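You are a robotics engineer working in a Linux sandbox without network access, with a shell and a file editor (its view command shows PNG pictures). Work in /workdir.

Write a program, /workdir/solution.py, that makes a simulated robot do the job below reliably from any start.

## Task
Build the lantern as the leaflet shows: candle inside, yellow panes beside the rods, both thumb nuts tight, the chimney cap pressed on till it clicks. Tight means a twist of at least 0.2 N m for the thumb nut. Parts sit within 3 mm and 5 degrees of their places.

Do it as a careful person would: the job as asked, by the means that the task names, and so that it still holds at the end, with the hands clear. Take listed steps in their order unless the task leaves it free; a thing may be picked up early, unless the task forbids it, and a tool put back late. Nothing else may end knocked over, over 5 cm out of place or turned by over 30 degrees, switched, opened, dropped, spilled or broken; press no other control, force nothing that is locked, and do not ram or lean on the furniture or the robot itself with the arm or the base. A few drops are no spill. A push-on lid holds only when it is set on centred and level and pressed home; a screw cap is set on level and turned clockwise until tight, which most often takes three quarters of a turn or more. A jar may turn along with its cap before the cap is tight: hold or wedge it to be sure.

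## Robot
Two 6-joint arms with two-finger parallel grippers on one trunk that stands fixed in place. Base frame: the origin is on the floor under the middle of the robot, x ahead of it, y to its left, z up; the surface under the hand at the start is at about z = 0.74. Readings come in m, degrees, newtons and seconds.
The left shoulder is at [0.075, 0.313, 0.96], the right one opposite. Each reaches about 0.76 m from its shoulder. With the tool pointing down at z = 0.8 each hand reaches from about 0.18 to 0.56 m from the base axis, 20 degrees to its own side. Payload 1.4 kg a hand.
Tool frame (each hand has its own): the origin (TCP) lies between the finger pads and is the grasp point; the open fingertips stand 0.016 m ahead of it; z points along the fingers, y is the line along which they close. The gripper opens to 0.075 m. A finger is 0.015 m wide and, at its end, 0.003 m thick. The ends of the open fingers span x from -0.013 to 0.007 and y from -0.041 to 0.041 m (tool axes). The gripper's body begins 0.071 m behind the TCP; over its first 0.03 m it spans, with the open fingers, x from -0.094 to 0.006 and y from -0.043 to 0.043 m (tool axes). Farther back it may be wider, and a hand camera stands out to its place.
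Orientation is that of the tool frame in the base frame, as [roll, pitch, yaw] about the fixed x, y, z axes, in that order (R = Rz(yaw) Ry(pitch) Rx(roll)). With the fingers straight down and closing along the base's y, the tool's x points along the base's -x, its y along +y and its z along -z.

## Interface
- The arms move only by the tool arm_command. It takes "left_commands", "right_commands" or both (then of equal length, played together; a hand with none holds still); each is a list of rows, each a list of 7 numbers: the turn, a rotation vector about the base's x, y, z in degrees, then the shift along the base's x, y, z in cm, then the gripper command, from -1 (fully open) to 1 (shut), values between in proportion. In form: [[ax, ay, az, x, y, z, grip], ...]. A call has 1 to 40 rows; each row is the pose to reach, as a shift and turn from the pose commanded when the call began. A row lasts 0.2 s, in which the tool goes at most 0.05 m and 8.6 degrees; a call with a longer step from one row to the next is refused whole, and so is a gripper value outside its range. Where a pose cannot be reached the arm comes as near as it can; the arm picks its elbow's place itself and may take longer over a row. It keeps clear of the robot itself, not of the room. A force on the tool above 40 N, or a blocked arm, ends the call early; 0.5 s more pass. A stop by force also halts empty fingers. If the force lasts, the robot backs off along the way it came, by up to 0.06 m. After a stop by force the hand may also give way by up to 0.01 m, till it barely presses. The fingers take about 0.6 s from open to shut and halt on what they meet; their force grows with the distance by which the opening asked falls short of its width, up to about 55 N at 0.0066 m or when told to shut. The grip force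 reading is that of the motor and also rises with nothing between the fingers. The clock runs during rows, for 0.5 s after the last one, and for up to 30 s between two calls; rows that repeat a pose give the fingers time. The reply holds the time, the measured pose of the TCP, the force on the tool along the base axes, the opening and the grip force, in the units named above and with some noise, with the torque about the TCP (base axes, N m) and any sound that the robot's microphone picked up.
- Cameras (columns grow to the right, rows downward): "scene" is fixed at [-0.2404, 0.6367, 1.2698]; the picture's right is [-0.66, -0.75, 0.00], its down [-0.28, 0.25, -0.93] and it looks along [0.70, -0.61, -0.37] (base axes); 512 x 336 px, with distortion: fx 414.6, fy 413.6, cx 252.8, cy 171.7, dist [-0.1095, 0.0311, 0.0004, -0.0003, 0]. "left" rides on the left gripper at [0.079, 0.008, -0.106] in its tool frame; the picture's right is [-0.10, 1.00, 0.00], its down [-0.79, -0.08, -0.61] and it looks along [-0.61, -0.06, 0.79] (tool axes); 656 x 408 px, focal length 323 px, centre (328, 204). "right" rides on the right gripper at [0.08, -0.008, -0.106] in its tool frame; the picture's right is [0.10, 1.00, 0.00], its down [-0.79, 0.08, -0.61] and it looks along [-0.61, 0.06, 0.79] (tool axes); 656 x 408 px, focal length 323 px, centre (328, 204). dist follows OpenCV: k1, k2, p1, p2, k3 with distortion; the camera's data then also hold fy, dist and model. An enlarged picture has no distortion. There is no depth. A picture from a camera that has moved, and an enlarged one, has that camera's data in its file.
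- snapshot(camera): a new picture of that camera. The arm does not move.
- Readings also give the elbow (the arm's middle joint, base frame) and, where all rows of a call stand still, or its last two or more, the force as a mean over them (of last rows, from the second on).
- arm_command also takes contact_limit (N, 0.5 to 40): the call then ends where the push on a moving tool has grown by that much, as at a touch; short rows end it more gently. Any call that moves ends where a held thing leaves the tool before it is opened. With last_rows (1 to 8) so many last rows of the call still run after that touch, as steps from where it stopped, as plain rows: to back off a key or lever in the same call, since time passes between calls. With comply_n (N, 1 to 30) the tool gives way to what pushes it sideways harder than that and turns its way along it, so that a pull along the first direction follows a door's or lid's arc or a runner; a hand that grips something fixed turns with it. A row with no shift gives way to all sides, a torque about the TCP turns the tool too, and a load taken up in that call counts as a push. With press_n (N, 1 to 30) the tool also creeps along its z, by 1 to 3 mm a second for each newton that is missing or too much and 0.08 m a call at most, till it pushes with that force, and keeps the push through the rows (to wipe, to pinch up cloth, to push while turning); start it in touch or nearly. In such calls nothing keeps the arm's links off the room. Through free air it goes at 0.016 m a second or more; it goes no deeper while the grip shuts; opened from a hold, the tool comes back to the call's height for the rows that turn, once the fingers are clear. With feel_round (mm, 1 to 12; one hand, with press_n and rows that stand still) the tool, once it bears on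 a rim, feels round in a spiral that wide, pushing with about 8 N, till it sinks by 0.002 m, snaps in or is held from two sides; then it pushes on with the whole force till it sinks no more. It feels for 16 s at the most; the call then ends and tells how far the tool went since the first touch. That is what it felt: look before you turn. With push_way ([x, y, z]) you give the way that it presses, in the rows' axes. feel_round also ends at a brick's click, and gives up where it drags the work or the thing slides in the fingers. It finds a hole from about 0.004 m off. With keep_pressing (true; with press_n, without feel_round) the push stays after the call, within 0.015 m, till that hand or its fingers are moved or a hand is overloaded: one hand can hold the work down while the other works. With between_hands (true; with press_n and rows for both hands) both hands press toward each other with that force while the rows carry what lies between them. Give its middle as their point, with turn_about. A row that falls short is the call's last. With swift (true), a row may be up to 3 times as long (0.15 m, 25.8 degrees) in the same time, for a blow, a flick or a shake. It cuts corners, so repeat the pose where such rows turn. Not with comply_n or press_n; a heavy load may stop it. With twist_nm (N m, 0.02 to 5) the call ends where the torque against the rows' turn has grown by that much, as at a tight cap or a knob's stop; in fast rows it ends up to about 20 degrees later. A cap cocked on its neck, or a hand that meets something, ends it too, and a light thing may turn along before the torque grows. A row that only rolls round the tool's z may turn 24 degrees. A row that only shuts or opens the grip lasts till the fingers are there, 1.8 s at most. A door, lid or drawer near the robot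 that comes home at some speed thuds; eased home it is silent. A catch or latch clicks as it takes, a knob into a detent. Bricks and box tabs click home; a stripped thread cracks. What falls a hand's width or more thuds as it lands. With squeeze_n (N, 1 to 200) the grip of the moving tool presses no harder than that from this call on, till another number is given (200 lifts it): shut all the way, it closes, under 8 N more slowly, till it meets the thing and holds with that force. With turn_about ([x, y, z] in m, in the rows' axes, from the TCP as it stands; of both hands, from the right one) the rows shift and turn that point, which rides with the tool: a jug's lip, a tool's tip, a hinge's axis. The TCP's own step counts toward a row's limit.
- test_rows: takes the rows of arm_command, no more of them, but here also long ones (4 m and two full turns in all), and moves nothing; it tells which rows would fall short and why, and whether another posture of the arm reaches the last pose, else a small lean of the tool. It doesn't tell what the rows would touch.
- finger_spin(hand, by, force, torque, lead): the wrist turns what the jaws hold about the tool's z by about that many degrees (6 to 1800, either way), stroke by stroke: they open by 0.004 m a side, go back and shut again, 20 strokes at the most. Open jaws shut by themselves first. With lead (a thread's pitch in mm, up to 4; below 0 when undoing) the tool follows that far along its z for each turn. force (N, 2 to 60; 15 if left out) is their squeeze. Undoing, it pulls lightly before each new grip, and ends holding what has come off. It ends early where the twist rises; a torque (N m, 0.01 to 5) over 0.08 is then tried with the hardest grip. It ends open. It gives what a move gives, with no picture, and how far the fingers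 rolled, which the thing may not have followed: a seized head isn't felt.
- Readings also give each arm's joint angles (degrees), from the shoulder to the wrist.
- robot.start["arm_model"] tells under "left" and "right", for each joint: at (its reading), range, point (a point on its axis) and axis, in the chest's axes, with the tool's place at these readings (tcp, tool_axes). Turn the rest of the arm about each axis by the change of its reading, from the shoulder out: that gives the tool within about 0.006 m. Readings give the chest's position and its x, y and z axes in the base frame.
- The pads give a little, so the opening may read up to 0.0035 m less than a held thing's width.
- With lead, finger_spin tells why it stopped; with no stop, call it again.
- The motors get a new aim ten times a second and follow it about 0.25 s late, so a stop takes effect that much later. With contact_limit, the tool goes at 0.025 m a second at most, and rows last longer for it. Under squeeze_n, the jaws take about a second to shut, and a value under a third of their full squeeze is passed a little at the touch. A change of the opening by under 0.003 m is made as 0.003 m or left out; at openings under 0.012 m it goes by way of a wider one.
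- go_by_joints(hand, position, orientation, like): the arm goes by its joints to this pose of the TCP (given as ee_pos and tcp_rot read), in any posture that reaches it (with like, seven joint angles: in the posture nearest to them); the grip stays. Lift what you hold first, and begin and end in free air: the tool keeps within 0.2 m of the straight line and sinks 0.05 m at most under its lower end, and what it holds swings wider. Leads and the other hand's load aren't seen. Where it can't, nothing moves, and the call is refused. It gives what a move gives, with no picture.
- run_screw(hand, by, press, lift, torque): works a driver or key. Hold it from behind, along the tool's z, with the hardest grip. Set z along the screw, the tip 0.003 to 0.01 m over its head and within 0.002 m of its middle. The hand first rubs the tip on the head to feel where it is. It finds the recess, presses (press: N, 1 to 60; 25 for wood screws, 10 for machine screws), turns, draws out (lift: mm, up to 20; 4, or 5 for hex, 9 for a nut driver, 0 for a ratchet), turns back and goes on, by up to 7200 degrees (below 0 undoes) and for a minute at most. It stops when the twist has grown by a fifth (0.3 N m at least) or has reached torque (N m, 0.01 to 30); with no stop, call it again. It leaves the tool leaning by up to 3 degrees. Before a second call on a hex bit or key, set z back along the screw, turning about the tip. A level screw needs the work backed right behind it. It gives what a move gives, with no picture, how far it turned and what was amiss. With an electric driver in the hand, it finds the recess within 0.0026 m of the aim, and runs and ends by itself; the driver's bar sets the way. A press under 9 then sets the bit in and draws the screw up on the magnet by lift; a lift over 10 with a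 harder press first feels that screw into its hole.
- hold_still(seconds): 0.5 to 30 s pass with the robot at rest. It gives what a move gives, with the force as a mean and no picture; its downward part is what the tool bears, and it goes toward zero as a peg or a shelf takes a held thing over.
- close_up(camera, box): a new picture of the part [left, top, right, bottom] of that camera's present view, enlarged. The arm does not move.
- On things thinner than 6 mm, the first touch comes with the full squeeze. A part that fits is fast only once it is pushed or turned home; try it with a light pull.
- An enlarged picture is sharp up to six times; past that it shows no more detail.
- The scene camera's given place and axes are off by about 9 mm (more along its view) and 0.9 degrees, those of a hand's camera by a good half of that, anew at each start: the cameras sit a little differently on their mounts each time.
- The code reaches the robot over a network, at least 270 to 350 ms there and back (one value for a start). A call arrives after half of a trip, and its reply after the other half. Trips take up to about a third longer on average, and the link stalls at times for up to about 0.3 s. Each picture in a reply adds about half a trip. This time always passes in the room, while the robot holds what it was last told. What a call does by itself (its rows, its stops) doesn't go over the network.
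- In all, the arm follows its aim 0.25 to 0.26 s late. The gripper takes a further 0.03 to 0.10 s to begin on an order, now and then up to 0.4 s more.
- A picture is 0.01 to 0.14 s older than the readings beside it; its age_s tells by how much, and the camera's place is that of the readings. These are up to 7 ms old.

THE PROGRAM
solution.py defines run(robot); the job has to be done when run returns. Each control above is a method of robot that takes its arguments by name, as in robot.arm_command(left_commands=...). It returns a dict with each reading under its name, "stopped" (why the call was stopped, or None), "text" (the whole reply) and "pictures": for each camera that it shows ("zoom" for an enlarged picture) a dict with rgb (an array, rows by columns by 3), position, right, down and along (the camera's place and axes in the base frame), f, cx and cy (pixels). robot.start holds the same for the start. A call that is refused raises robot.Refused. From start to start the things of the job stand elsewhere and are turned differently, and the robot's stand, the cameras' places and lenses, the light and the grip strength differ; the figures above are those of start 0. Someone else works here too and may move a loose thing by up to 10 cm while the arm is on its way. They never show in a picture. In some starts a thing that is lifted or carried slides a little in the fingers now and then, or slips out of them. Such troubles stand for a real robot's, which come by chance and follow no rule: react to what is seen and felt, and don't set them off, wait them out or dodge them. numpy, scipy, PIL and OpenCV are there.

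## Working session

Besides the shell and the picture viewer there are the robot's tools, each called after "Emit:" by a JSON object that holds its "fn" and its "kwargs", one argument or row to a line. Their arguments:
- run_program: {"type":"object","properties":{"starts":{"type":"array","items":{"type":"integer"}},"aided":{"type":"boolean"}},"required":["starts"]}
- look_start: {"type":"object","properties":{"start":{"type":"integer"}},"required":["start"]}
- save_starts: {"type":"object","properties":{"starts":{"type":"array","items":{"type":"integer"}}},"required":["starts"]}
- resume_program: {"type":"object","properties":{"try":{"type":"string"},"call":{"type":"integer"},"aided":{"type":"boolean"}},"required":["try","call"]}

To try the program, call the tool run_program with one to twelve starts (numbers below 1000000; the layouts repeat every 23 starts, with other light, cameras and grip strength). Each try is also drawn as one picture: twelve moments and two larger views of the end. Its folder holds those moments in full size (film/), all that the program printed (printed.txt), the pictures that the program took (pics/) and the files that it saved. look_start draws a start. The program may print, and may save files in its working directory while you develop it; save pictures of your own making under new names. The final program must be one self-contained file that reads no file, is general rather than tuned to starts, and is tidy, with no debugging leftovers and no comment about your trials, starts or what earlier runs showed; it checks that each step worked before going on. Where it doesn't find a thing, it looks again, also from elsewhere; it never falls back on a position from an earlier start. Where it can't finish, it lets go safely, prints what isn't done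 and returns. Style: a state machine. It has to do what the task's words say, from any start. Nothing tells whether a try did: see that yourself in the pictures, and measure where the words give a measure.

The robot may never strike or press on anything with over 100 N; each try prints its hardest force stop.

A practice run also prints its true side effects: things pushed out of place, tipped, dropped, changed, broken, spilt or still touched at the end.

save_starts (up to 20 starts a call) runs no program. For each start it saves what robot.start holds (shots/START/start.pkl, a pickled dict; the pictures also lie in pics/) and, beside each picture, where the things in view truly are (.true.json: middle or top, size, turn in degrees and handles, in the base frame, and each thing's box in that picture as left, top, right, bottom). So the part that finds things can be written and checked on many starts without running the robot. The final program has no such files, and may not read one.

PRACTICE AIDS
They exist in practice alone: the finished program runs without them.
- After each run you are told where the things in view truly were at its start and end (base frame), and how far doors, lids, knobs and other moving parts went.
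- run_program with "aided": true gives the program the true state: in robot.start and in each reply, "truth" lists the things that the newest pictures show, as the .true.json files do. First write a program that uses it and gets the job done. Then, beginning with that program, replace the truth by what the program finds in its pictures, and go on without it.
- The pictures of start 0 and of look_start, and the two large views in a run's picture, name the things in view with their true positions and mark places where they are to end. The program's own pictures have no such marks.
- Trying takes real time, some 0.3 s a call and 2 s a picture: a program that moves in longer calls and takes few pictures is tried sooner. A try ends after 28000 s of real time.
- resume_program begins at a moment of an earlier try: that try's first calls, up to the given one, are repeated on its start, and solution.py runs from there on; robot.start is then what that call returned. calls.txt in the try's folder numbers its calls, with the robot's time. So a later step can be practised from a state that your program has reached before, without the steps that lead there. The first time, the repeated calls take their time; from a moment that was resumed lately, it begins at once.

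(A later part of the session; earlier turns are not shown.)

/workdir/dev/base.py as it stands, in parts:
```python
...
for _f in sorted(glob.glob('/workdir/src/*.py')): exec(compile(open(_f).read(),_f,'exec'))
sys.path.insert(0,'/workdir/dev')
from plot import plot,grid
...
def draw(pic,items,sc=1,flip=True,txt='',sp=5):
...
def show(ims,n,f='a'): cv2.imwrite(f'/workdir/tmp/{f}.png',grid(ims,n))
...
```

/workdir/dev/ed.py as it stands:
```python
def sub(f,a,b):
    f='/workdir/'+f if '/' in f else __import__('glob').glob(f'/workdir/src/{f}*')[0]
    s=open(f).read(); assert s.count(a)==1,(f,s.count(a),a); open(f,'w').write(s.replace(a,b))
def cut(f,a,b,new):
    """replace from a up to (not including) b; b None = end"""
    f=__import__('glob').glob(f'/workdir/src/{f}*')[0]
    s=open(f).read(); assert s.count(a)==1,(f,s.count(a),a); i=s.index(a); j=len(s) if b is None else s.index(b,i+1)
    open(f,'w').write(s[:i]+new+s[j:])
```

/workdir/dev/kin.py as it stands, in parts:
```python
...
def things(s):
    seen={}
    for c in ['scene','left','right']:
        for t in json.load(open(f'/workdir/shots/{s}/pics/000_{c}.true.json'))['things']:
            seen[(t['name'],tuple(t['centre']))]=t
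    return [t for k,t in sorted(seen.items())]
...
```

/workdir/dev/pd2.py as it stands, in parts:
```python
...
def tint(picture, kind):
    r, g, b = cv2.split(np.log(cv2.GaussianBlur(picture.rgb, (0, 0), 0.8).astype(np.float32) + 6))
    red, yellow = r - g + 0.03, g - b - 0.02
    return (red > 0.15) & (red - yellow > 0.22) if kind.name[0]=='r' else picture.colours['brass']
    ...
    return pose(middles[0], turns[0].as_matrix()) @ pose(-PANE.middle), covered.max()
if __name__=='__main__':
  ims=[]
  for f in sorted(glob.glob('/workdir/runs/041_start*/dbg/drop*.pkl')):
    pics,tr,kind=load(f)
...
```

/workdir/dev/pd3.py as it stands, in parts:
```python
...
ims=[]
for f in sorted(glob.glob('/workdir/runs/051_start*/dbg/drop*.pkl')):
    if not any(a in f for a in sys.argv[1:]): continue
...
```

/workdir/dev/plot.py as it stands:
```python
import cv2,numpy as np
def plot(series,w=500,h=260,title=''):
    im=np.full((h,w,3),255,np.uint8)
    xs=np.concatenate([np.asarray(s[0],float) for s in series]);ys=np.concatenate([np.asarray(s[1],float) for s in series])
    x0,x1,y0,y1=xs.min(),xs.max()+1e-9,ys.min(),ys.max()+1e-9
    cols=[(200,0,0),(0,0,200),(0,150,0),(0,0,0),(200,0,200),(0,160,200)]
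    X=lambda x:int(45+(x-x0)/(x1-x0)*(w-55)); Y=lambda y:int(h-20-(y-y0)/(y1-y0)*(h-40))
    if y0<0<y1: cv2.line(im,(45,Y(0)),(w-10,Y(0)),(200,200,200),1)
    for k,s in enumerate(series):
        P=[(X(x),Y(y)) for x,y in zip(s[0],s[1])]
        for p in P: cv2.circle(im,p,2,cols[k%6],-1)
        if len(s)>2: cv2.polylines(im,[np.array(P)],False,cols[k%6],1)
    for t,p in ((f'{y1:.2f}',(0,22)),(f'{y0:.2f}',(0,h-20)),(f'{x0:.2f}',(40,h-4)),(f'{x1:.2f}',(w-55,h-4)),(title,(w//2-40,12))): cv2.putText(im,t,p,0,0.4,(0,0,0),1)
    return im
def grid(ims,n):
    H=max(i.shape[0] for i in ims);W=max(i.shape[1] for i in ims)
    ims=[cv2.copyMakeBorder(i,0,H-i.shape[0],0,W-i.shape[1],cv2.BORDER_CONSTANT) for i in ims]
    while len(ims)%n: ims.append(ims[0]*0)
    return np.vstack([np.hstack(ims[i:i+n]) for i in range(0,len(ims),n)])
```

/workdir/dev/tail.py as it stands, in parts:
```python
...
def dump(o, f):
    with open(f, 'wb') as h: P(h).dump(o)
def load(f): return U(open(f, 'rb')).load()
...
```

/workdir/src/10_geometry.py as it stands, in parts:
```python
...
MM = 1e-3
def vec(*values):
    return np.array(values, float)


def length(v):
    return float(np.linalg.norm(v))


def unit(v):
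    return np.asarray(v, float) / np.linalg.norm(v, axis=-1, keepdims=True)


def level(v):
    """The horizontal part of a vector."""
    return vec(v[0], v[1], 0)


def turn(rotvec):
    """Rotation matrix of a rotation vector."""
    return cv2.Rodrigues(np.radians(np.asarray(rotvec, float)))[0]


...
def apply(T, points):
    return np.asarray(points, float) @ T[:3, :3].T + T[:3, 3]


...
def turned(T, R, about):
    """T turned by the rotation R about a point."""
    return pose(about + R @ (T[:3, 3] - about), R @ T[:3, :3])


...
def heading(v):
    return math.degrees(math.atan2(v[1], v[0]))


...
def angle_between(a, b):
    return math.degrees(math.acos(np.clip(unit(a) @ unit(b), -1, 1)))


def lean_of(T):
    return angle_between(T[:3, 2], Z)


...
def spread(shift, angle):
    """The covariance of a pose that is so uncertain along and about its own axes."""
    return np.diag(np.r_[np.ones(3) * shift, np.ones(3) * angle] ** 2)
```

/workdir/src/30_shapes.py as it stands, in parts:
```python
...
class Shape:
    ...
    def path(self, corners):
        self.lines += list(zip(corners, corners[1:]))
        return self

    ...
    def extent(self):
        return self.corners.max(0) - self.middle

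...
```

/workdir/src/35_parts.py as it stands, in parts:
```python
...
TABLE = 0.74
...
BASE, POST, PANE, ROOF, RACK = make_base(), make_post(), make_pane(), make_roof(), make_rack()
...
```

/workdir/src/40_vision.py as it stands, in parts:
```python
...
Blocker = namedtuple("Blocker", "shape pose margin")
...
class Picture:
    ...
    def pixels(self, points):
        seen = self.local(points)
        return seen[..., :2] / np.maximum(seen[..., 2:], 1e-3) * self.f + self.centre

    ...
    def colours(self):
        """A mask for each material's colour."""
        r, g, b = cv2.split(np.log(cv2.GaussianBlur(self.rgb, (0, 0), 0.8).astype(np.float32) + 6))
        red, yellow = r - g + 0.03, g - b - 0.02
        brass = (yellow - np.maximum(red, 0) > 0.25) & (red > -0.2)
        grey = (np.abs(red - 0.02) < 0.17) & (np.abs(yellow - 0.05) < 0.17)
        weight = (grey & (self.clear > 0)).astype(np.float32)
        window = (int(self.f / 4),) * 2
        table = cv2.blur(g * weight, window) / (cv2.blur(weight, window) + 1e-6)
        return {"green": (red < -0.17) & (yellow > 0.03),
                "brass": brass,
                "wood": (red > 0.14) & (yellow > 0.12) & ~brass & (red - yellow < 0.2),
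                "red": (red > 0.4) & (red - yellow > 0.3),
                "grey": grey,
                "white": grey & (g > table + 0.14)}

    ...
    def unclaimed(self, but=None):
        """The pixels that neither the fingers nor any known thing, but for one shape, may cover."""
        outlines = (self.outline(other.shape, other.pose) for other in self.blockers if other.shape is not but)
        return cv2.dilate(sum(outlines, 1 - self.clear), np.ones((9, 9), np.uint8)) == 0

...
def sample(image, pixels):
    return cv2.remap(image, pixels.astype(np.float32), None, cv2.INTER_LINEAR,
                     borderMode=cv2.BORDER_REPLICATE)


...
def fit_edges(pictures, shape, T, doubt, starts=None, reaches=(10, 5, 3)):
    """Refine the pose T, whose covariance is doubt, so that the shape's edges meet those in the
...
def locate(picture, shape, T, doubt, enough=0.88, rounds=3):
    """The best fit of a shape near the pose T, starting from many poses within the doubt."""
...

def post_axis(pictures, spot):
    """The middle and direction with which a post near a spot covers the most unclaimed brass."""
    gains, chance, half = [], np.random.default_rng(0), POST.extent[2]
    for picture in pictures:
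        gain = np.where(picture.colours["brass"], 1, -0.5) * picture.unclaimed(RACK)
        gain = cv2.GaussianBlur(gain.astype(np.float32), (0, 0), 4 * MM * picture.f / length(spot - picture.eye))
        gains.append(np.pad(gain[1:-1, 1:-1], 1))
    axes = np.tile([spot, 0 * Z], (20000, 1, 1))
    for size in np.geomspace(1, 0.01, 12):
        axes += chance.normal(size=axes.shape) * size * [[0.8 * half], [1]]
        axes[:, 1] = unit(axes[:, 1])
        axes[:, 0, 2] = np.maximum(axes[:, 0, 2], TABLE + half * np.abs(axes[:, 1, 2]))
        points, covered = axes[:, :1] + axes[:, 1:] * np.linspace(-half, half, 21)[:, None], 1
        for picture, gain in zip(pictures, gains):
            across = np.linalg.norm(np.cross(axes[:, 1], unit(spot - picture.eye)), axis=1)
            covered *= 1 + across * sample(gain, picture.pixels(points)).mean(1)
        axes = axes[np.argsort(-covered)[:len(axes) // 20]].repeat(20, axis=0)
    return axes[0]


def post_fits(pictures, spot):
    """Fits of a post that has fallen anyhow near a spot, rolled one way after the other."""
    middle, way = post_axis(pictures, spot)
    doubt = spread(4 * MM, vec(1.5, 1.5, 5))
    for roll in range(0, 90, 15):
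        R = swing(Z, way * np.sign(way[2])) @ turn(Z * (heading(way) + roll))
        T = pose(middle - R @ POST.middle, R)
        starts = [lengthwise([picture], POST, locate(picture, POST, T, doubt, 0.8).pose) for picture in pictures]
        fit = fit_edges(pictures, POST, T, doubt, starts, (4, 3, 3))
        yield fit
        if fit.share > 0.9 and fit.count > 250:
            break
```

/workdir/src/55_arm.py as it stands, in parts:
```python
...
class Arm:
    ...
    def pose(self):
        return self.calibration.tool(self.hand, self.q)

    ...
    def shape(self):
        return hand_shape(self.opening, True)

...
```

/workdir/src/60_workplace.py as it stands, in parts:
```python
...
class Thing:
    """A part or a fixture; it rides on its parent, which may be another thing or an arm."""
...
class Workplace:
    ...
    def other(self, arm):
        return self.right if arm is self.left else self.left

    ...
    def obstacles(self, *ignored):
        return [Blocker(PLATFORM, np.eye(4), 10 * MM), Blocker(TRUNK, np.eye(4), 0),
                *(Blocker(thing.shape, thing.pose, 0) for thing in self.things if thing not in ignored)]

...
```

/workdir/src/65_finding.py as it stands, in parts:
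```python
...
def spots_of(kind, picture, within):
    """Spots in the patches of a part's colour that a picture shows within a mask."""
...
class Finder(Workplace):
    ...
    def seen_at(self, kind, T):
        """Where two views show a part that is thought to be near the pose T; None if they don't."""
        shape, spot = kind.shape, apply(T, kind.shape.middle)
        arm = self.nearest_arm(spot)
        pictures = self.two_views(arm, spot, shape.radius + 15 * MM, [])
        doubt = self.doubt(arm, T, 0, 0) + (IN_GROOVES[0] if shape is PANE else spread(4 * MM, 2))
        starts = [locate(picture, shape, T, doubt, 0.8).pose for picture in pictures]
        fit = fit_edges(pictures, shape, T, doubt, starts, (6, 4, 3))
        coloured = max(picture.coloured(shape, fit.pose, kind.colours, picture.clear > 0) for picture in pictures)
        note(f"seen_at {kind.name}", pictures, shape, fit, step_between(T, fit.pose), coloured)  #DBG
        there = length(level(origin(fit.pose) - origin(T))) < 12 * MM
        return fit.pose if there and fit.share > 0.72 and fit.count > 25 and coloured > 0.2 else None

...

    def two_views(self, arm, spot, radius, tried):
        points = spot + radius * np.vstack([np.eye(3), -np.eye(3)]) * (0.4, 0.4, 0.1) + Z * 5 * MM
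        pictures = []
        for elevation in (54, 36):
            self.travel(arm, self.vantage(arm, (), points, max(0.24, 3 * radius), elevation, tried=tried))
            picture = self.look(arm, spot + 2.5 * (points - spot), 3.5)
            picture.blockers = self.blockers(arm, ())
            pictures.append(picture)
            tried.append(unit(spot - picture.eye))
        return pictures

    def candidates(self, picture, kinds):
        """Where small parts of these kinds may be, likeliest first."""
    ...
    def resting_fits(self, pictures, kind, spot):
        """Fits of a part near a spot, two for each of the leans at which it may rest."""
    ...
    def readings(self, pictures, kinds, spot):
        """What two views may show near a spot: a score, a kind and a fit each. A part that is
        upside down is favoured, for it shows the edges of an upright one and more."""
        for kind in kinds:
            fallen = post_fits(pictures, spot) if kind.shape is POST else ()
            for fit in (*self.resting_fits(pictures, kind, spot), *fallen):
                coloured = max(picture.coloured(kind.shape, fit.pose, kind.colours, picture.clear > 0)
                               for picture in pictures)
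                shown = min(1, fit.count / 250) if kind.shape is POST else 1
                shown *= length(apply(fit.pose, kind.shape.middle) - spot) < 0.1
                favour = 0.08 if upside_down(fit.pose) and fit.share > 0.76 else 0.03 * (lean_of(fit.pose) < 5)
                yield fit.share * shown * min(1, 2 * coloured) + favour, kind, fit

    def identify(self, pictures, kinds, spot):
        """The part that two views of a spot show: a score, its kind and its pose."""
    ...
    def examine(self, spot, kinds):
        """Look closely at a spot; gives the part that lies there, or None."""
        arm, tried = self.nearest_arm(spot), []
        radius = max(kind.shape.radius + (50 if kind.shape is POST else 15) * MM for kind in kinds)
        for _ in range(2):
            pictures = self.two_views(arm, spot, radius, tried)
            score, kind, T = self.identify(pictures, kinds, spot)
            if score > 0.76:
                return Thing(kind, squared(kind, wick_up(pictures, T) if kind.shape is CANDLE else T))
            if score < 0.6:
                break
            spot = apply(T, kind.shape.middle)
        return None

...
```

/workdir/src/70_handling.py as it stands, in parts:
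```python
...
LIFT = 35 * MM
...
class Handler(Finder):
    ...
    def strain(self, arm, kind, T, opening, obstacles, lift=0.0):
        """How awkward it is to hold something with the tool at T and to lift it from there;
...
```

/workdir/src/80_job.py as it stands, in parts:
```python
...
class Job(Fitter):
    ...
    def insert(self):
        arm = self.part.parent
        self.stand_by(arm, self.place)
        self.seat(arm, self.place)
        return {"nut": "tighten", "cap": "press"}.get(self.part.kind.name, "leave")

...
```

View /workdir/tmp/a.png

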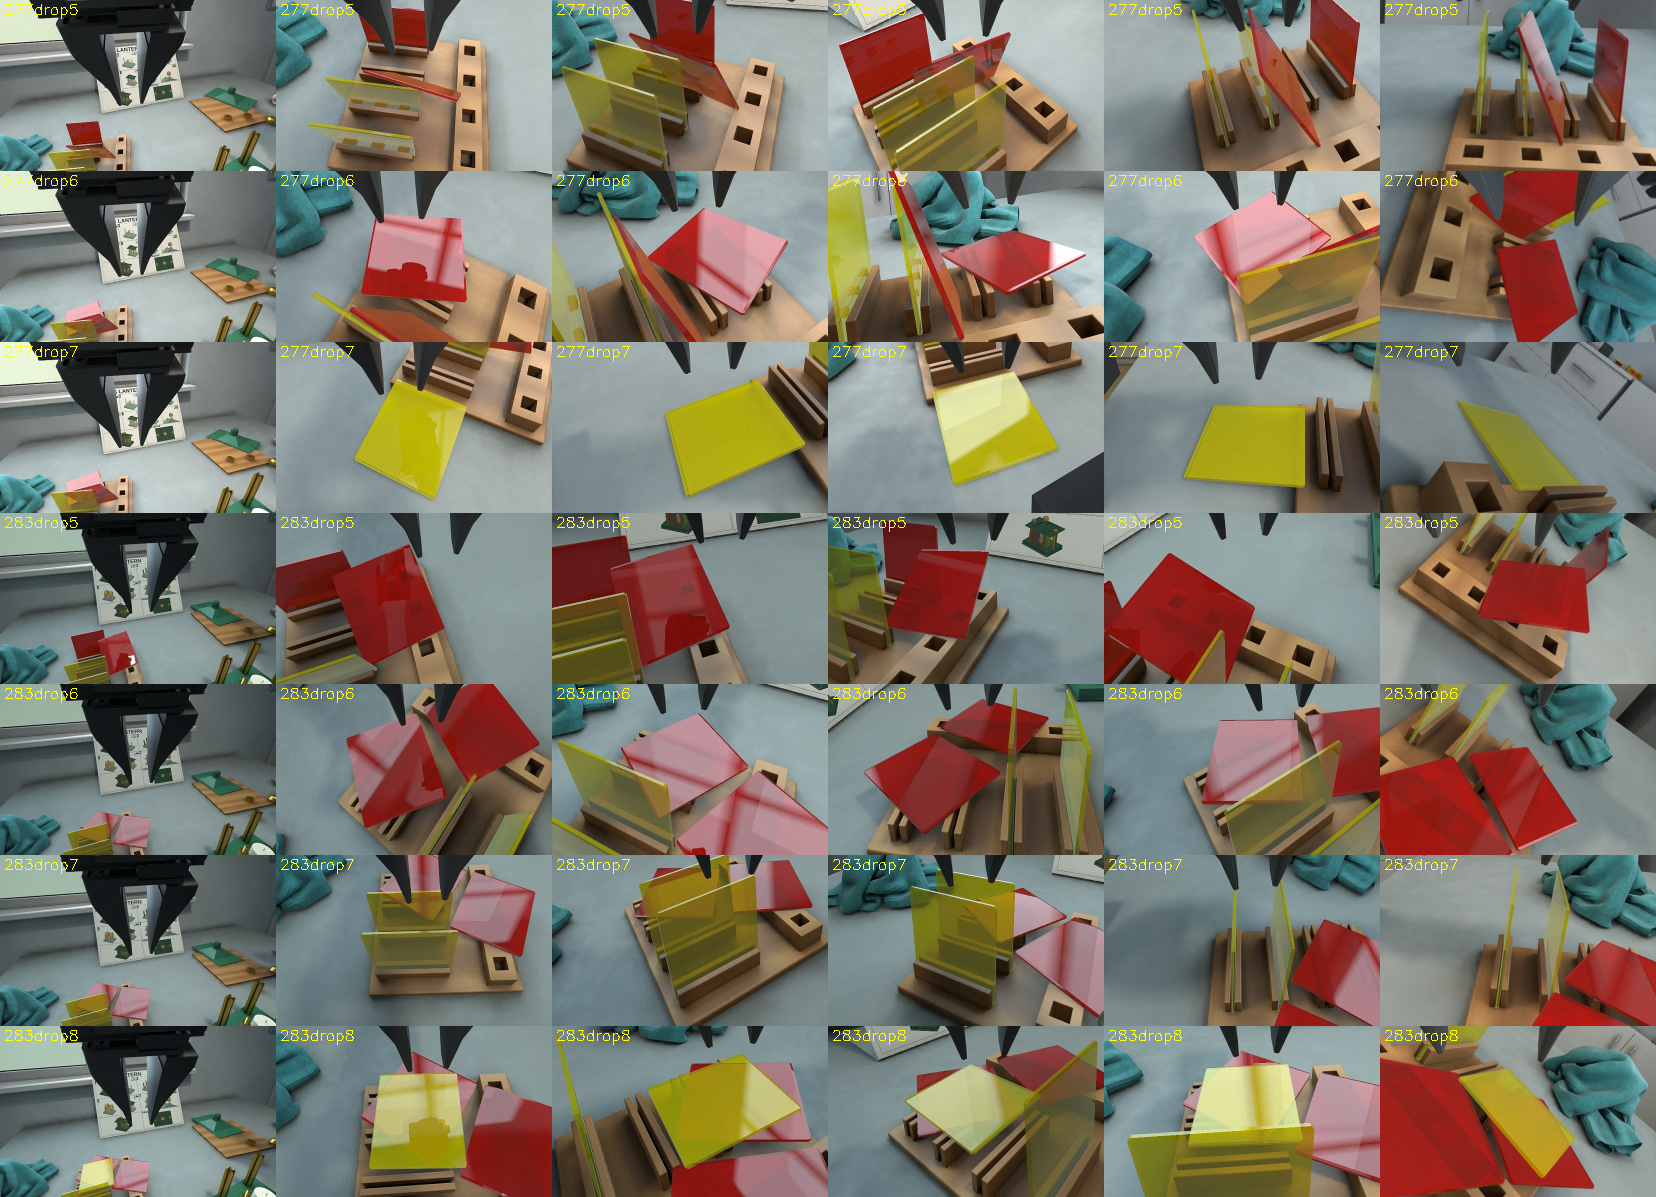

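```bash
cd /workdir; cat > dev/pd4.py <<'E'
from base import *
from pd2 import tint
def cover(pictures, kind, spot, seed=0, N=12000, keep=20):
    gains, chance = [], np.random.default_rng(seed)
    for picture in pictures:
        gain = np.where(tint(picture, kind), picture.unclaimed(RACK), -1.0 * picture.unclaimed(RACK))
        gain = cv2.GaussianBlur(gain.astype(np.float32), (0, 0), 3 * MM * picture.f / length(spot - picture.eye))
        gains.append(np.pad(gain[1:-1, 1:-1], 1))
    grid = np.array([(x, 0, z) for x, z in itertools.product(np.linspace(-8/9, 8/9, 9), repeat=2)]) * PANE.extent
    middles, turns = np.tile(spot, (N, 1)), Rotation.identity(N)
    for size in np.geomspace(1, 0.02, 14):
        middles = middles + chance.normal(size=middles.shape) * size * (0.03,0.03,0.02)
        turns = turns * Rotation.from_rotvec(chance.normal(size=middles.shape) * size * 1.0)
        R = turns.as_matrix()
        middles[:, 2] = np.maximum(middles[:, 2], TABLE + np.abs(R[:, 2]) @ PANE.extent)
        points, covered = middles[:, None] + grid @ R.transpose(0, 2, 1), 0
        for picture, gain in zip(pictures, gains):
            area = np.abs(R[:, :, 1] @ unit(spot - picture.eye))
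            covered += area * sample(gain, picture.pixels(points)).mean(1)
        best = np.argsort(-covered)[:N // keep].repeat(keep)
        middles, turns = middles[best], turns[best]
    return pose(middles[0], turns[0].as_matrix()) @ pose(-PANE.middle), covered.max()
def fits(pictures, kind, spot):
    T,c=cover(pictures,kind,spot)
    old=[p.blockers for p in pictures]
    for p in pictures: p.blockers=[b for b in p.blockers if b.shape is not PANE]
    out=[]
    for spin in (0,90):
        G=turned(T,turn(T[:3,1]*spin),apply(T,PANE.middle)); doubt=spread(5*MM,4)
        starts=[locate(p,PANE,G,doubt,0.8).pose for p in pictures]
        out.append(fit_edges(pictures,PANE,G,doubt,starts,(6,4,3)))
    for p,b in zip(pictures,old): p.blockers=b
    return T,out
if __name__=='__main__':
  ims=[]; poses={}
  for run in sorted(glob.glob('/workdir/runs/051_start*')):
   if not any(a in run for a in sys.argv[1:]): continue
   known=[]
   for f in sorted(glob.glob(run+'/dbg/drop*.pkl')):
    pics,tr,kind,spot,true,job=load(f); pics=pics[1:]
    for p in pics: p.blockers+= [Blocker(PANE,T,1*MM) for T in known]
    for n in (2,3,4):
        t0=time.time(); T,out=fits(pics[:n],kind,spot); fit=max(out,key=lambda f:f.share); t1=time.time()
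        print(f[23:26]+f[-9:-4],n,((apply(T,PANE.middle)-true)*1e3).round(),((apply(fit.pose,PANE.middle)-true)*1e3).round(),round(lean_of(fit.pose)),[round(o.share,2) for o in out],fit.count,round(t1-t0,1),flush=True)
    poses[f]=fit.pose
    if min(lean_of(fit.pose),180-lean_of(fit.pose))>10: known.append(fit.pose)
    for p in pics[:4]:
        p.blockers=[]; ims.append(draw(p,[(PANE,fit.pose)],0.5,txt=f[23:26]+f[-9:-4]))
  show(ims,4,'p'+sys.argv[1]); pickle.dump(poses,open(f'/workdir/tmp/pp{sys.argv[1]}.pkl','wb'))
E
cd dev; nproc; for s in 277 280 283 287; do python3 pd4.py $s > ../tmp/o$s.txt 2>&1 & done; wait; cat ../tmp/o2{77,80,83,87}.txt
```

```text
2
277drop5 2 [-163.  -84.  -11.] [-163.  -84.  -11.] 50 [0.0, 0.0] 0 4.9
277drop5 3 [-10.  42.  -9.] [-19.  38. -11.] 131 [0.48, 0.41] 505 8.2
277drop5 4 [ 2. 11. 11.] [ 7.  2. -0.] 154 [0.69, 0.94] 791 7.9
277drop6 2 [ 16.   9. -17.] [ 12.   8. -21.] 80 [0.66, 0.7] 140 3.8
277drop6 3 [11.  6. -7.] [7. 3. 0.] 90 [0.88, 0.66] 576 5.4
277drop6 4 [10.  4. -5.] [8. 3. 0.] 90 [0.89, 0.62] 752 7.9
277drop7 2 [ 6.  1. -0.] [6. 1. 0.] 96 [0.9, 0.75] 395 4.0
277drop7 3 [ 6.  2. -1.] [ 6.  2. -0.] 84 [0.96, 0.67] 630 5.8
277drop7 4 [ 6.  2. -2.] [7. 2. 0.] 84 [0.97, 0.65] 852 7.6
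280drop5 2 [ 7. -7. -9.] [ 2. -7. -1.] 92 [0.91, 0.42] 363 4.5
280drop5 3 [ 5. -6. -6.] [ 1. -8. -0.] 88 [0.85, 0.59] 605 6.0
280drop5 4 [ 3. -7. -5.] [ 1. -7. -0.] 88 [0.88, 0.55] 788 8.2
280drop6 2 [ 14. -12. -20.] [ 7. -8. -7.] 90 [0.76, 0.48] 302 5.0
280drop6 3 [ 4. -7. -5.] [ 3. -7. -1.] 91 [0.87, 0.46] 600 5.6
280drop6 4 [ 4. -6. -5.] [ 3. -7. -2.] 91 [0.87, 0.42] 762 7.9
280drop7 2 [ 49.  -3. -44.] [ 55. -10. -47.] 79 [0.88, 0.54] 52 4.2
280drop7 3 [29. -8. -2.] [26. -7. -3.] 90 [0.47, 0.32] 466 7.6
280drop7 4 [29. -9. -0.] [25. -9.  1.] 31 [0.27, 0.37] 642 8.8
280drop8 2 [-1. -6.  3.] [ 2. -7. -1.] 90 [0.88, 0.6] 421 3.7
280drop8 3 [-3. -2. -2.] [ 1. -6. -1.] 89 [0.6, 0.81] 662 5.5
280drop8 4 [-3. -1. -3.] [ 1. -6. -0.] 89 [0.65, 0.76] 869 5.2
283drop5 2 [ 23.  -1. -25.] [ 25.   4. -27.] 81 [0.64, 0.77] 192 4.9
283drop5 3 [ 7.  3. -5.] [2. 2. 0.] 119 [0.86, 0.52] 491 7.3
283drop5 4 [ 8.  1. -6.] [ 3.  2. -0.] 119 [0.88, 0.55] 652 8.5
283drop6 2 [  5.   8. -16.] [ 4.  4. -2.] 89 [0.97, 0.53] 346 3.7
283drop6 3 [2. 5. 1.] [2. 4. 1.] 90 [0.93, 0.68] 594 5.3
283drop6 4 [ 3.  5. -0.] [ 3.  3. -0.] 90 [0.92, 0.65] 749 8.1
283drop7 2 [31. -1. -6.] [ 34.   2. -24.] 137 [0.49, 0.51] 223 5.1
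283drop7 3 [10.  5.  2.] [2. 2. 2.] 4 [0.71, 0.97] 486 5.7
283drop7 4 [11.  6.  1.] [2. 2. 1.] 4 [0.77, 0.97] 629 6.6
283drop8 2 [  5.   8. -20.] [  6.   5. -13.] 84 [0.73, 0.6] 381 3.4
283drop8 3 [-91.  -8.  11.] [-100.   -3.   25.] 89 [0.61, 0.53] 398 4.8
283drop8 4 [-94.   6.  16.] [-91.   0.  20.] 89 [0.55, 0.55] 673 6.3
287drop5 2 [-62. -24. -33.] [-60. -18. -27.] 57 [0.74, 0.77] 246 4.6
287drop5 3 [-62. -18. -24.] [-61. -18. -19.] 53 [0.89, 0.67] 442 6.1
287drop5 4 [-62. -18. -24.] [-60. -19. -19.] 127 [0.91, 0.71] 576 7.6
287drop6 2 [ 23. -27. -15.] [  9. -13.  -6.] 94 [0.49, 0.47] 372 5.2
287drop6 3 [-2.  6.  2.] [-6.  7.  1.] 19 [0.61, 0.49] 602 5.6
287drop6 4 [-8.  8.  1.] [-8.  9.  1.] 17 [0.83, 0.55] 764 7.3
287drop7 2 [-12.   5.   4.] [-10.   5.   2.] 83 [0.88, 0.57] 292 4.6
287drop7 3 [-11.   5.   3.] [-10.   5.   2.] 96 [0.89, 0.59] 501 5.9
287drop7 4 [-11.   5.   3.] [-10.   5.   2.] 84 [0.91, 0.6] 696 7.5
287drop8 2 [ 28.   3. -27.] [ 36.  -2. -13.] 91 [0.37, 0.42] 288 4.2
287drop8 3 [ 5.  6. -8.] [-7.  6. -1.] 69 [0.58, 0.87] 578 4.8
287drop8 4 [ 3.  7. -6.] [-8.  7.  1.] 69 [0.57, 0.88] 766 6.1
```

```bash
cd /workdir; cat > dev/pd5.py <<'E'
from base import *
poses={}
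for s in (277,280,283,287): poses.update(pickle.load(open(f'/workdir/tmp/pp{s}.pkl','rb')))
def rim_grips(slants):
    found=[]
    for (i,k),way,slant,roll in itertools.product(itertools.product((-1,-0.5,0,0.5,1),repeat=2),range(0,360,20),slants,(0,180)):
        point=PANE.middle+vec(i,0,k)*(PANE.extent-8*MM)
        R=turn(Y*way)@turn(X*slant)@turn(Z*roll)
        if max(abs(i),abs(k))==1 and (R[:,2]@unit(vec(int(i),0,int(k))))<-0.45:
            found.append((slant,pose(point-R[:,2]*8*MM,R)))
    return found
G=rim_grips((0,10,-10,20,-20,30,-30,40,-40,50,-50)); print(len(G))
for f,T in poses.items():
    if not any(a in f for a in sys.argv[1:]): continue
    pics,tr,kind,spot,true,job=load(f)
    if min(lean_of(T),180-lean_of(T))<10 or '280/dbg/drop7' in f or '283/dbg/drop8' in f: continue
    thing=Thing(kind,T); job.things.append(thing); obs=job.obstacles(); t0=time.time(); res=[]
    for arm in job.arms:
        for slant,g in G:
            P=T@g
            if P[2,2]>0.1: continue
            for opening in ((25*MM,) if abs(slant)<25 else (34*MM,) if abs(slant)<35 else (46*MM,)):
                c=job.strain(arm,kind,P,opening,obs,LIFT)
                if c<math.inf: res.append((abs(slant),round(c,1),arm.hand,round(heading(P[:3,2])),round(math.degrees(math.asin(-P[2,2])))))
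    print(f[23:26]+f[-9:-4],(thing.centre*1e3).round(),round(angle_between(T[:3,1],Z)),len(res),round(time.time()-t0))
    for s in (0,10,20,30,40,50):
        r=sorted(x for x in res if x[0]==s)
        if r: print('    ',s,len(r),[x[1:] for x in r[:2]])
E
cd dev; (python3 pd5.py 277 280 > ../tmp/o1.txt 2>&1 &  python3 pd5.py 283 287 > ../tmp/o2.txt 2>&1; wait); cat ../tmp/o1.txt ../tmp/o2.txt
```

```text
2020
277drop5 [431. 323. 820.] 116 189 2
     0 40 [(np.float64(1.7), 'right', 65, 11), (np.float64(1.8), 'right', 55, 29)]
     10 55 [(np.float64(1.9), 'right', 66, 34), (np.float64(1.9), 'right', 75, 16)]
     20 40 [(np.float64(2.1), 'right', 84, 19), (np.float64(2.5), 'left', 55, 73)]
     30 30 [(np.float64(1.8), 'right', 101, 7), (np.float64(1.9), 'right', 95, 23)]
     40 24 [(np.float64(3.7), 'left', 120, 70), (np.float64(3.8), 'left', 120, 70)]
277drop6 [509. 367. 771.] 1 4 1
     20 3 [(np.float64(2.9), 'left', -55, 20), (np.float64(3.0), 'left', -55, 20)]
     30 1 [(np.float64(9.4), 'left', -55, 30)]
277drop7 [309. 387. 747.] 174 0 1
280drop5 [460. 302. 775.] 4 52 1
     10 2 [(np.float64(2.7), 'right', 71, 14), (np.float64(3.6), 'right', 92, 14)]
     20 6 [(np.float64(2.7), 'right', 71, 24), (np.float64(3.7), 'left', 71, 24)]
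     30 14 [(np.float64(2.3), 'left', 71, 34), (np.float64(2.8), 'right', 71, 34)]
     40 18 [(np.float64(1.6), 'left', 50, 43), (np.float64(1.8), 'left', 71, 44)]
     50 12 [(np.float64(1.8), 'left', 49, 53), (np.float64(1.9), 'left', 70, 54)]
280drop6 [517. 423. 769.] 179 21 1
     20 5 [(np.float64(2.6), 'left', -32, 19), (np.float64(3.4), 'left', -51, 19)]
     30 7 [(np.float64(2.1), 'left', -51, 29), (np.float64(2.5), 'left', -32, 29)]
     40 5 [(np.float64(3.4), 'left', -51, 39), (np.float64(3.5), 'left', -51, 39)]
     50 4 [(np.float64(2.4), 'left', -51, 49), (np.float64(2.4), 'left', -51, 49)]
280drop8 [421. 331. 777.] 4 0 1
2020
283drop5 [471. 273. 800.] 151 82 2
     20 4 [(np.float64(2.2), 'right', 81, 17), (np.float64(2.5), 'right', 81, 17)]
     30 11 [(np.float64(2.2), 'right', 59, 17), (np.float64(2.2), 'right', 75, 26)]
     40 23 [(np.float64(3.0), 'right', 68, 34), (np.float64(3.0), 'right', 68, 34)]
     50 44 [(np.float64(2.0), 'left', 61, 42), (np.float64(2.0), 'left', 61, 42)]
283drop6 [498. 336. 771.] 1 1 1
     30 1 [(np.float64(10.0), 'left', -71, 30)]
287drop5 [470. 215. 783.] 37 45 2
     20 1 [(np.float64(3.2), 'right', 74, 22)]
     30 1 [(np.float64(5.2), 'left', 67, 30)]
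     40 4 [(np.float64(3.9), 'left', 72, 48), (np.float64(6.5), 'left', 72, 48)]
     50 39 [(np.float64(2.4), 'left', 59, 54), (np.float64(2.9), 'left', 70, 66)]
287drop6 [518. 201. 802.] 73 241 2
     0 45 [(np.float64(1.4), 'right', 69, 29), (np.float64(1.5), 'right', 69, 29)]
     10 93 [(np.float64(1.7), 'right', 59, 25), (np.float64(1.9), 'right', 80, 31)]
     20 66 [(np.float64(2.0), 'right', 37, 36), (np.float64(2.2), 'right', 49, 21)]
     30 30 [(np.float64(2.4), 'right', 40, 16), (np.float64(2.5), 'right', 28, 29)]
     40 7 [(np.float64(5.0), 'left', 6, 30), (np.float64(5.4), 'left', 6, 30)]
287drop7 [323. 283. 749.] 174 0 2
287drop8 [367. 259. 770.] 21 10 2
     20 1 [(np.float64(9.4), 'right', 92, 28)]
     40 1 [(np.float64(10.3), 'left', -121, 49)]
     50 8 [(np.float64(3.3), 'left', 95, 62), (np.float64(3.4), 'left', 122, 68)]
```

```bash
cd /workdir; cat dev/idall.py; python3 - <<'E'
import sys; sys.path.insert(0,'/workdir/dev')
from ed import *
sub('40','''"red": (red > 0.4) & (red - yellow > 0.3),''','''"red": (red > 0.15) & (red - yellow > 0.22),''')
cut('40','def post_axis(','def post_fits(','''def gain_map(picture, colour, spot, loss):
    """1 where a picture shows the colour and -loss where it shows another, if no known thing is there."""
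    gain = np.where(picture.colours[colour], 1, -loss) * picture.unclaimed(RACK)
    gain = cv2.GaussianBlur(gain.astype(np.float32), (0, 0), 4 * MM * picture.f / length(spot - picture.eye))
    return np.pad(gain[1:-1, 1:-1], 1)


def post_axis(pictures, spot):
    """The middle and direction with which a post near a spot covers the most unclaimed brass."""
    gains = [gain_map(picture, "brass", spot, 0.5) for picture in pictures]
    axes, chance, half = np.tile([spot, 0 * Z], (20000, 1, 1)), np.random.default_rng(0), POST.extent[2]
    for size in np.geomspace(1, 0.01, 12):
        axes += chance.normal(size=axes.shape) * size * [[0.8 * half], [1]]
        axes[:, 1] = unit(axes[:, 1])
        axes[:, 0, 2] = np.maximum(axes[:, 0, 2], TABLE + half * np.abs(axes[:, 1, 2]))
        points, covered = axes[:, :1] + axes[:, 1:] * np.linspace(-half, half, 21)[:, None], 1
        for picture, gain in zip(pictures, gains):
            across = np.linalg.norm(np.cross(axes[:, 1], unit(spot - picture.eye)), axis=1)
            covered *= 1 + across * sample(gain, picture.pixels(points)).mean(1)
        axes = axes[np.argsort(-covered)[:len(axes) // 20]].repeat(20, axis=0)
    return axes[0]


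''')
open('/workdir/src/40_vision.py','a').write('''

def pane_face(pictures, colour, spot):
    """The middle and axes with which a pane near a spot covers the most unclaimed pixels of its colour."""
    gains, chance = [gain_map(picture, colour, spot, 1) for picture in pictures], np.random.default_rng(0)
    grid = PANE.extent * [(x, 0, z) for x, z in itertools.product(np.linspace(-0.89, 0.89, 9), repeat=2)]
    middles, turns = np.tile(spot, (12000, 1)), Rotation.identity(12000)
    for size in np.geomspace(1, 0.02, 14):
        middles += chance.normal(size=middles.shape) * size * (0.03, 0.03, 0.02)
        turns *= Rotation.from_rotvec(chance.normal(size=middles.shape) * size)
        R = turns.as_matrix()
        middles[:, 2] = np.maximum(middles[:, 2], TABLE + np.abs(R[:, 2]) @ PANE.extent)
        points = middles[:, None] + grid @ R.transpose(0, 2, 1)
        covered = sum(np.abs(R[:, :, 1] @ unit(spot - picture.eye)) * sample(gain, picture.pixels(points)).mean(1)
                      for picture, gain in zip(pictures, gains))
        best = np.argsort(-covered)[:len(middles) // 20].repeat(20)
        middles, turns = middles[best], turns[best]
    return middles[0], turns[0].as_matrix()


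def pane_fits(pictures, colour, spot):
    """Fits of a pane that has fallen anyhow near a spot, the one way round and the other."""
    middle, axes = pane_face(pictures, colour, spot)
    doubt = spread(5 * MM, 4)
    for R in sorted((axes @ turn(Y * spin) for spin in range(0, 360, 90)), key=lean_of)[:2]:
        T = pose(middle - R @ PANE.middle, R)
        starts = [locate(picture, PANE, T, doubt, 0.8).pose for picture in pictures]
        yield fit_edges(pictures, PANE, T, doubt, starts, (6, 4, 3))
''')
sub('65','''    def two_views(self, arm, spot, radius, tried):''','''    def views(self, arm, spot, radius, tried, elevations=(54, 36)):
        """Pictures of a spot and so much round it, each from a side that has not been tried.\"\"\"''')
sub('65','''        for elevation in (54, 36):''','''        for elevation in elevations:''')
sub('65','''self.two_views(arm, spot, shape.radius + 15 * MM, [])''','''self.views(arm, spot, shape.radius + 15 * MM, [])''')
sub('65','''            fallen = post_fits(pictures, spot) if kind.shape is POST else ()
            for fit in (*self.resting_fits(pictures, kind, spot), *fallen):
''','''            fits = pane_fits(pictures, kind.colours[0], spot) if kind.shape is PANE else self.resting_fits(pictures, kind, spot)
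            for fit in (*fits, *(post_fits(pictures, spot) if kind.shape is POST else ())):
''')
sub('65','''                shown = min(1, fit.count / 250) if kind.shape is POST else 1''','''                shown = min(1, fit.count / 250) if kind.shape in (POST, PANE) else 1''')
sub('65','''        radius = max(kind.shape.radius + (50 if kind.shape is POST else 15) * MM for kind in kinds)
        for _ in range(2):
            pictures = self.two_views(arm, spot, radius, tried)
''','''        radius = max(kind.shape.radius + (50 if kind.shape in (POST, PANE) else 15) * MM for kind in kinds)
        elevations = (70, 54, 36, 54) if any(kind.shape is PANE for kind in kinds) else (54, 36)
        for _ in range(2):
            pictures = self.views(arm, spot, radius, tried, elevations)
''')
E
cat > dev/pd6.py <<'E'
from base import *
for run in sorted(glob.glob('/workdir/runs/051_start*')):
   if not any(a in run for a in sys.argv[1:]): continue
   known=[]; ref=pickle.load(open(f'/workdir/tmp/pp{run[-3:]}.pkl','rb'))
   for f in sorted(glob.glob(run+'/dbg/drop*.pkl')):
    pics,tr,kind,spot,true,job=load(f)
    for p in pics: p.blockers+= [Blocker(PANE,T,1*MM) for T in known]
    true=apply(ref[f],PANE.middle); t0=time.time()
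    cs=job.candidates(pics[0],[kind]); sp=spots_of(kind,pics[0],pics[0].unclaimed(RACK))
    score,k,T=job.identify(pics[1:5],[kind],spot)
    print(f[23:26]+f[-9:-4],round(score,2),((apply(T,PANE.middle)-true)*1e3).round(),round(lean_of(T)),round(lean_of(ref[f])),round(time.time()-t0),'cand',[((c-true)*1e3).round().tolist() for c in cs[:2]],'spots',[round(length(level(c-true))*1e3) for c in sp],flush=True)
    if min(lean_of(ref[f]),180-lean_of(ref[f]))>10: known.append(ref[f])
E
cd dev; (python3 pd6.py 277 280 > ../tmp/o1.txt 2>&1 &  python3 pd6.py 283 287 > ../tmp/o2.txt 2>&1; wait); cat ../tmp/o1.txt ../tmp/o2.txt
```

```text
from base import *
k=int(sys.argv[1]); n=bad=0; ds=[]
for f in sorted(glob.glob('/workdir/runs/0[34]*/dbg/*_identify_[nc]*.pkl'))[k::2]:
    r=f.split('/')[3]; c=int(os.path.basename(f).split('_')[0])
    if r<'033': continue
    try:
        cks=sorted(int(os.path.basename(g)[:-4]) for g in glob.glob(f'/workdir/runs/{r}/ck/*.pkl'))
        job=load(f'/workdir/runs/{r}/ck/{min([x for x in cks if x>=c] or [cks[-1]])}.pkl')
        label,pics,shape,fit,more,tr=load(f); spot=more[0][0]
    except Exception as e: continue
    old=more[1][0]; kinds=[KINDS['candle']] if 'candle' in label else [KINDS['nut'],KINDS['cap']]
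    s,kind,T=job.identify(pics,kinds,spot); n+=1
    if old[0]>0.76: ds.append(s-old[0])
    if (s>0.76)!=(old[0]>0.76) or s>0.76 and (kind.name!=old[1] or abs(lean_of(T)-old[2])>4): print(r,c,'old',round(float(old[0]),2),old[1:],'new',round(float(s),2),kind.name,round(lean_of(T)),flush=True)
print(n,'cases; score change',np.percentile(ds,[0,5,50,95,100]))
277drop5 0.84 [-2.  1.  2.] 26 154 4 cand [] spots [776]
277drop6 0.86 [ 0.  0. -0.] 90 90 4 cand [[-49.0, -20.0, 31.0], [-18.0, -23.0, 31.0]] spots [34, 39]
277drop7 0.95 [ 0. -0. -0.] 84 84 4 cand [] spots []
280drop5 0.87 [-0.  0.  0.] 88 88 4 cand [[-29.0, -8.0, 28.0], [-37.0, 21.0, 28.0]] spots [33, 39, 27, 34]
280drop6 0.84 [ 1.  1. -2.] 90 91 8 cand [[-49.0, -34.0, 33.0], [-53.0, 8.0, 23.0]] spots [29, 36]
280drop7 0.97 [-22.   3.  -1.] 4 31 9 cand [] spots []
280drop8 0.6 [ 3. -0. -2.] 85 89 4 cand [] spots []
283drop5 0.87 [-0. -0.  0.] 61 119 8 cand [[8.0, 7.0, 3.0], [-1.0, 31.0, 3.0]] spots [24, 50, 100, 25, 50, 96]
283drop6 0.93 [-0. -0. -1.] 90 90 3 cand [[-61.0, -101.0, 22.0], [-55.0, 12.0, 32.0]] spots [146, 142, 119, 36]
283drop7 1.0 [ 0. -0.  0.] 4 4 3 cand [] spots []
283drop8 0.57 [-1.  2. -6.] 7 89 9 cand [[57.0, 4.0, 6.0], [1.0, 32.0, 6.0]] spots [36, 73]
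287drop5 0.86 [-0. -0. -1.] 53 127 8 cand [[-11.0, 2.0, 20.0], [-25.0, -22.0, 20.0]] spots [40, 51, 90]
287drop6 0.84 [ 0. -0. -1.] 17 17 4 cand [[-7.0, -8.0, -9.0], [17.0, 2.0, -9.0]] spots [80, 80]
287drop7 0.92 [ 0.  0. -0.] 84 84 4 cand [] spots [558]
287drop8 0.84 [-1. -0. -0.] 70 69 4 cand [[32.0, -11.0, 33.0], [55.0, -26.0, 33.0]] spots [45, 55, 509]
```

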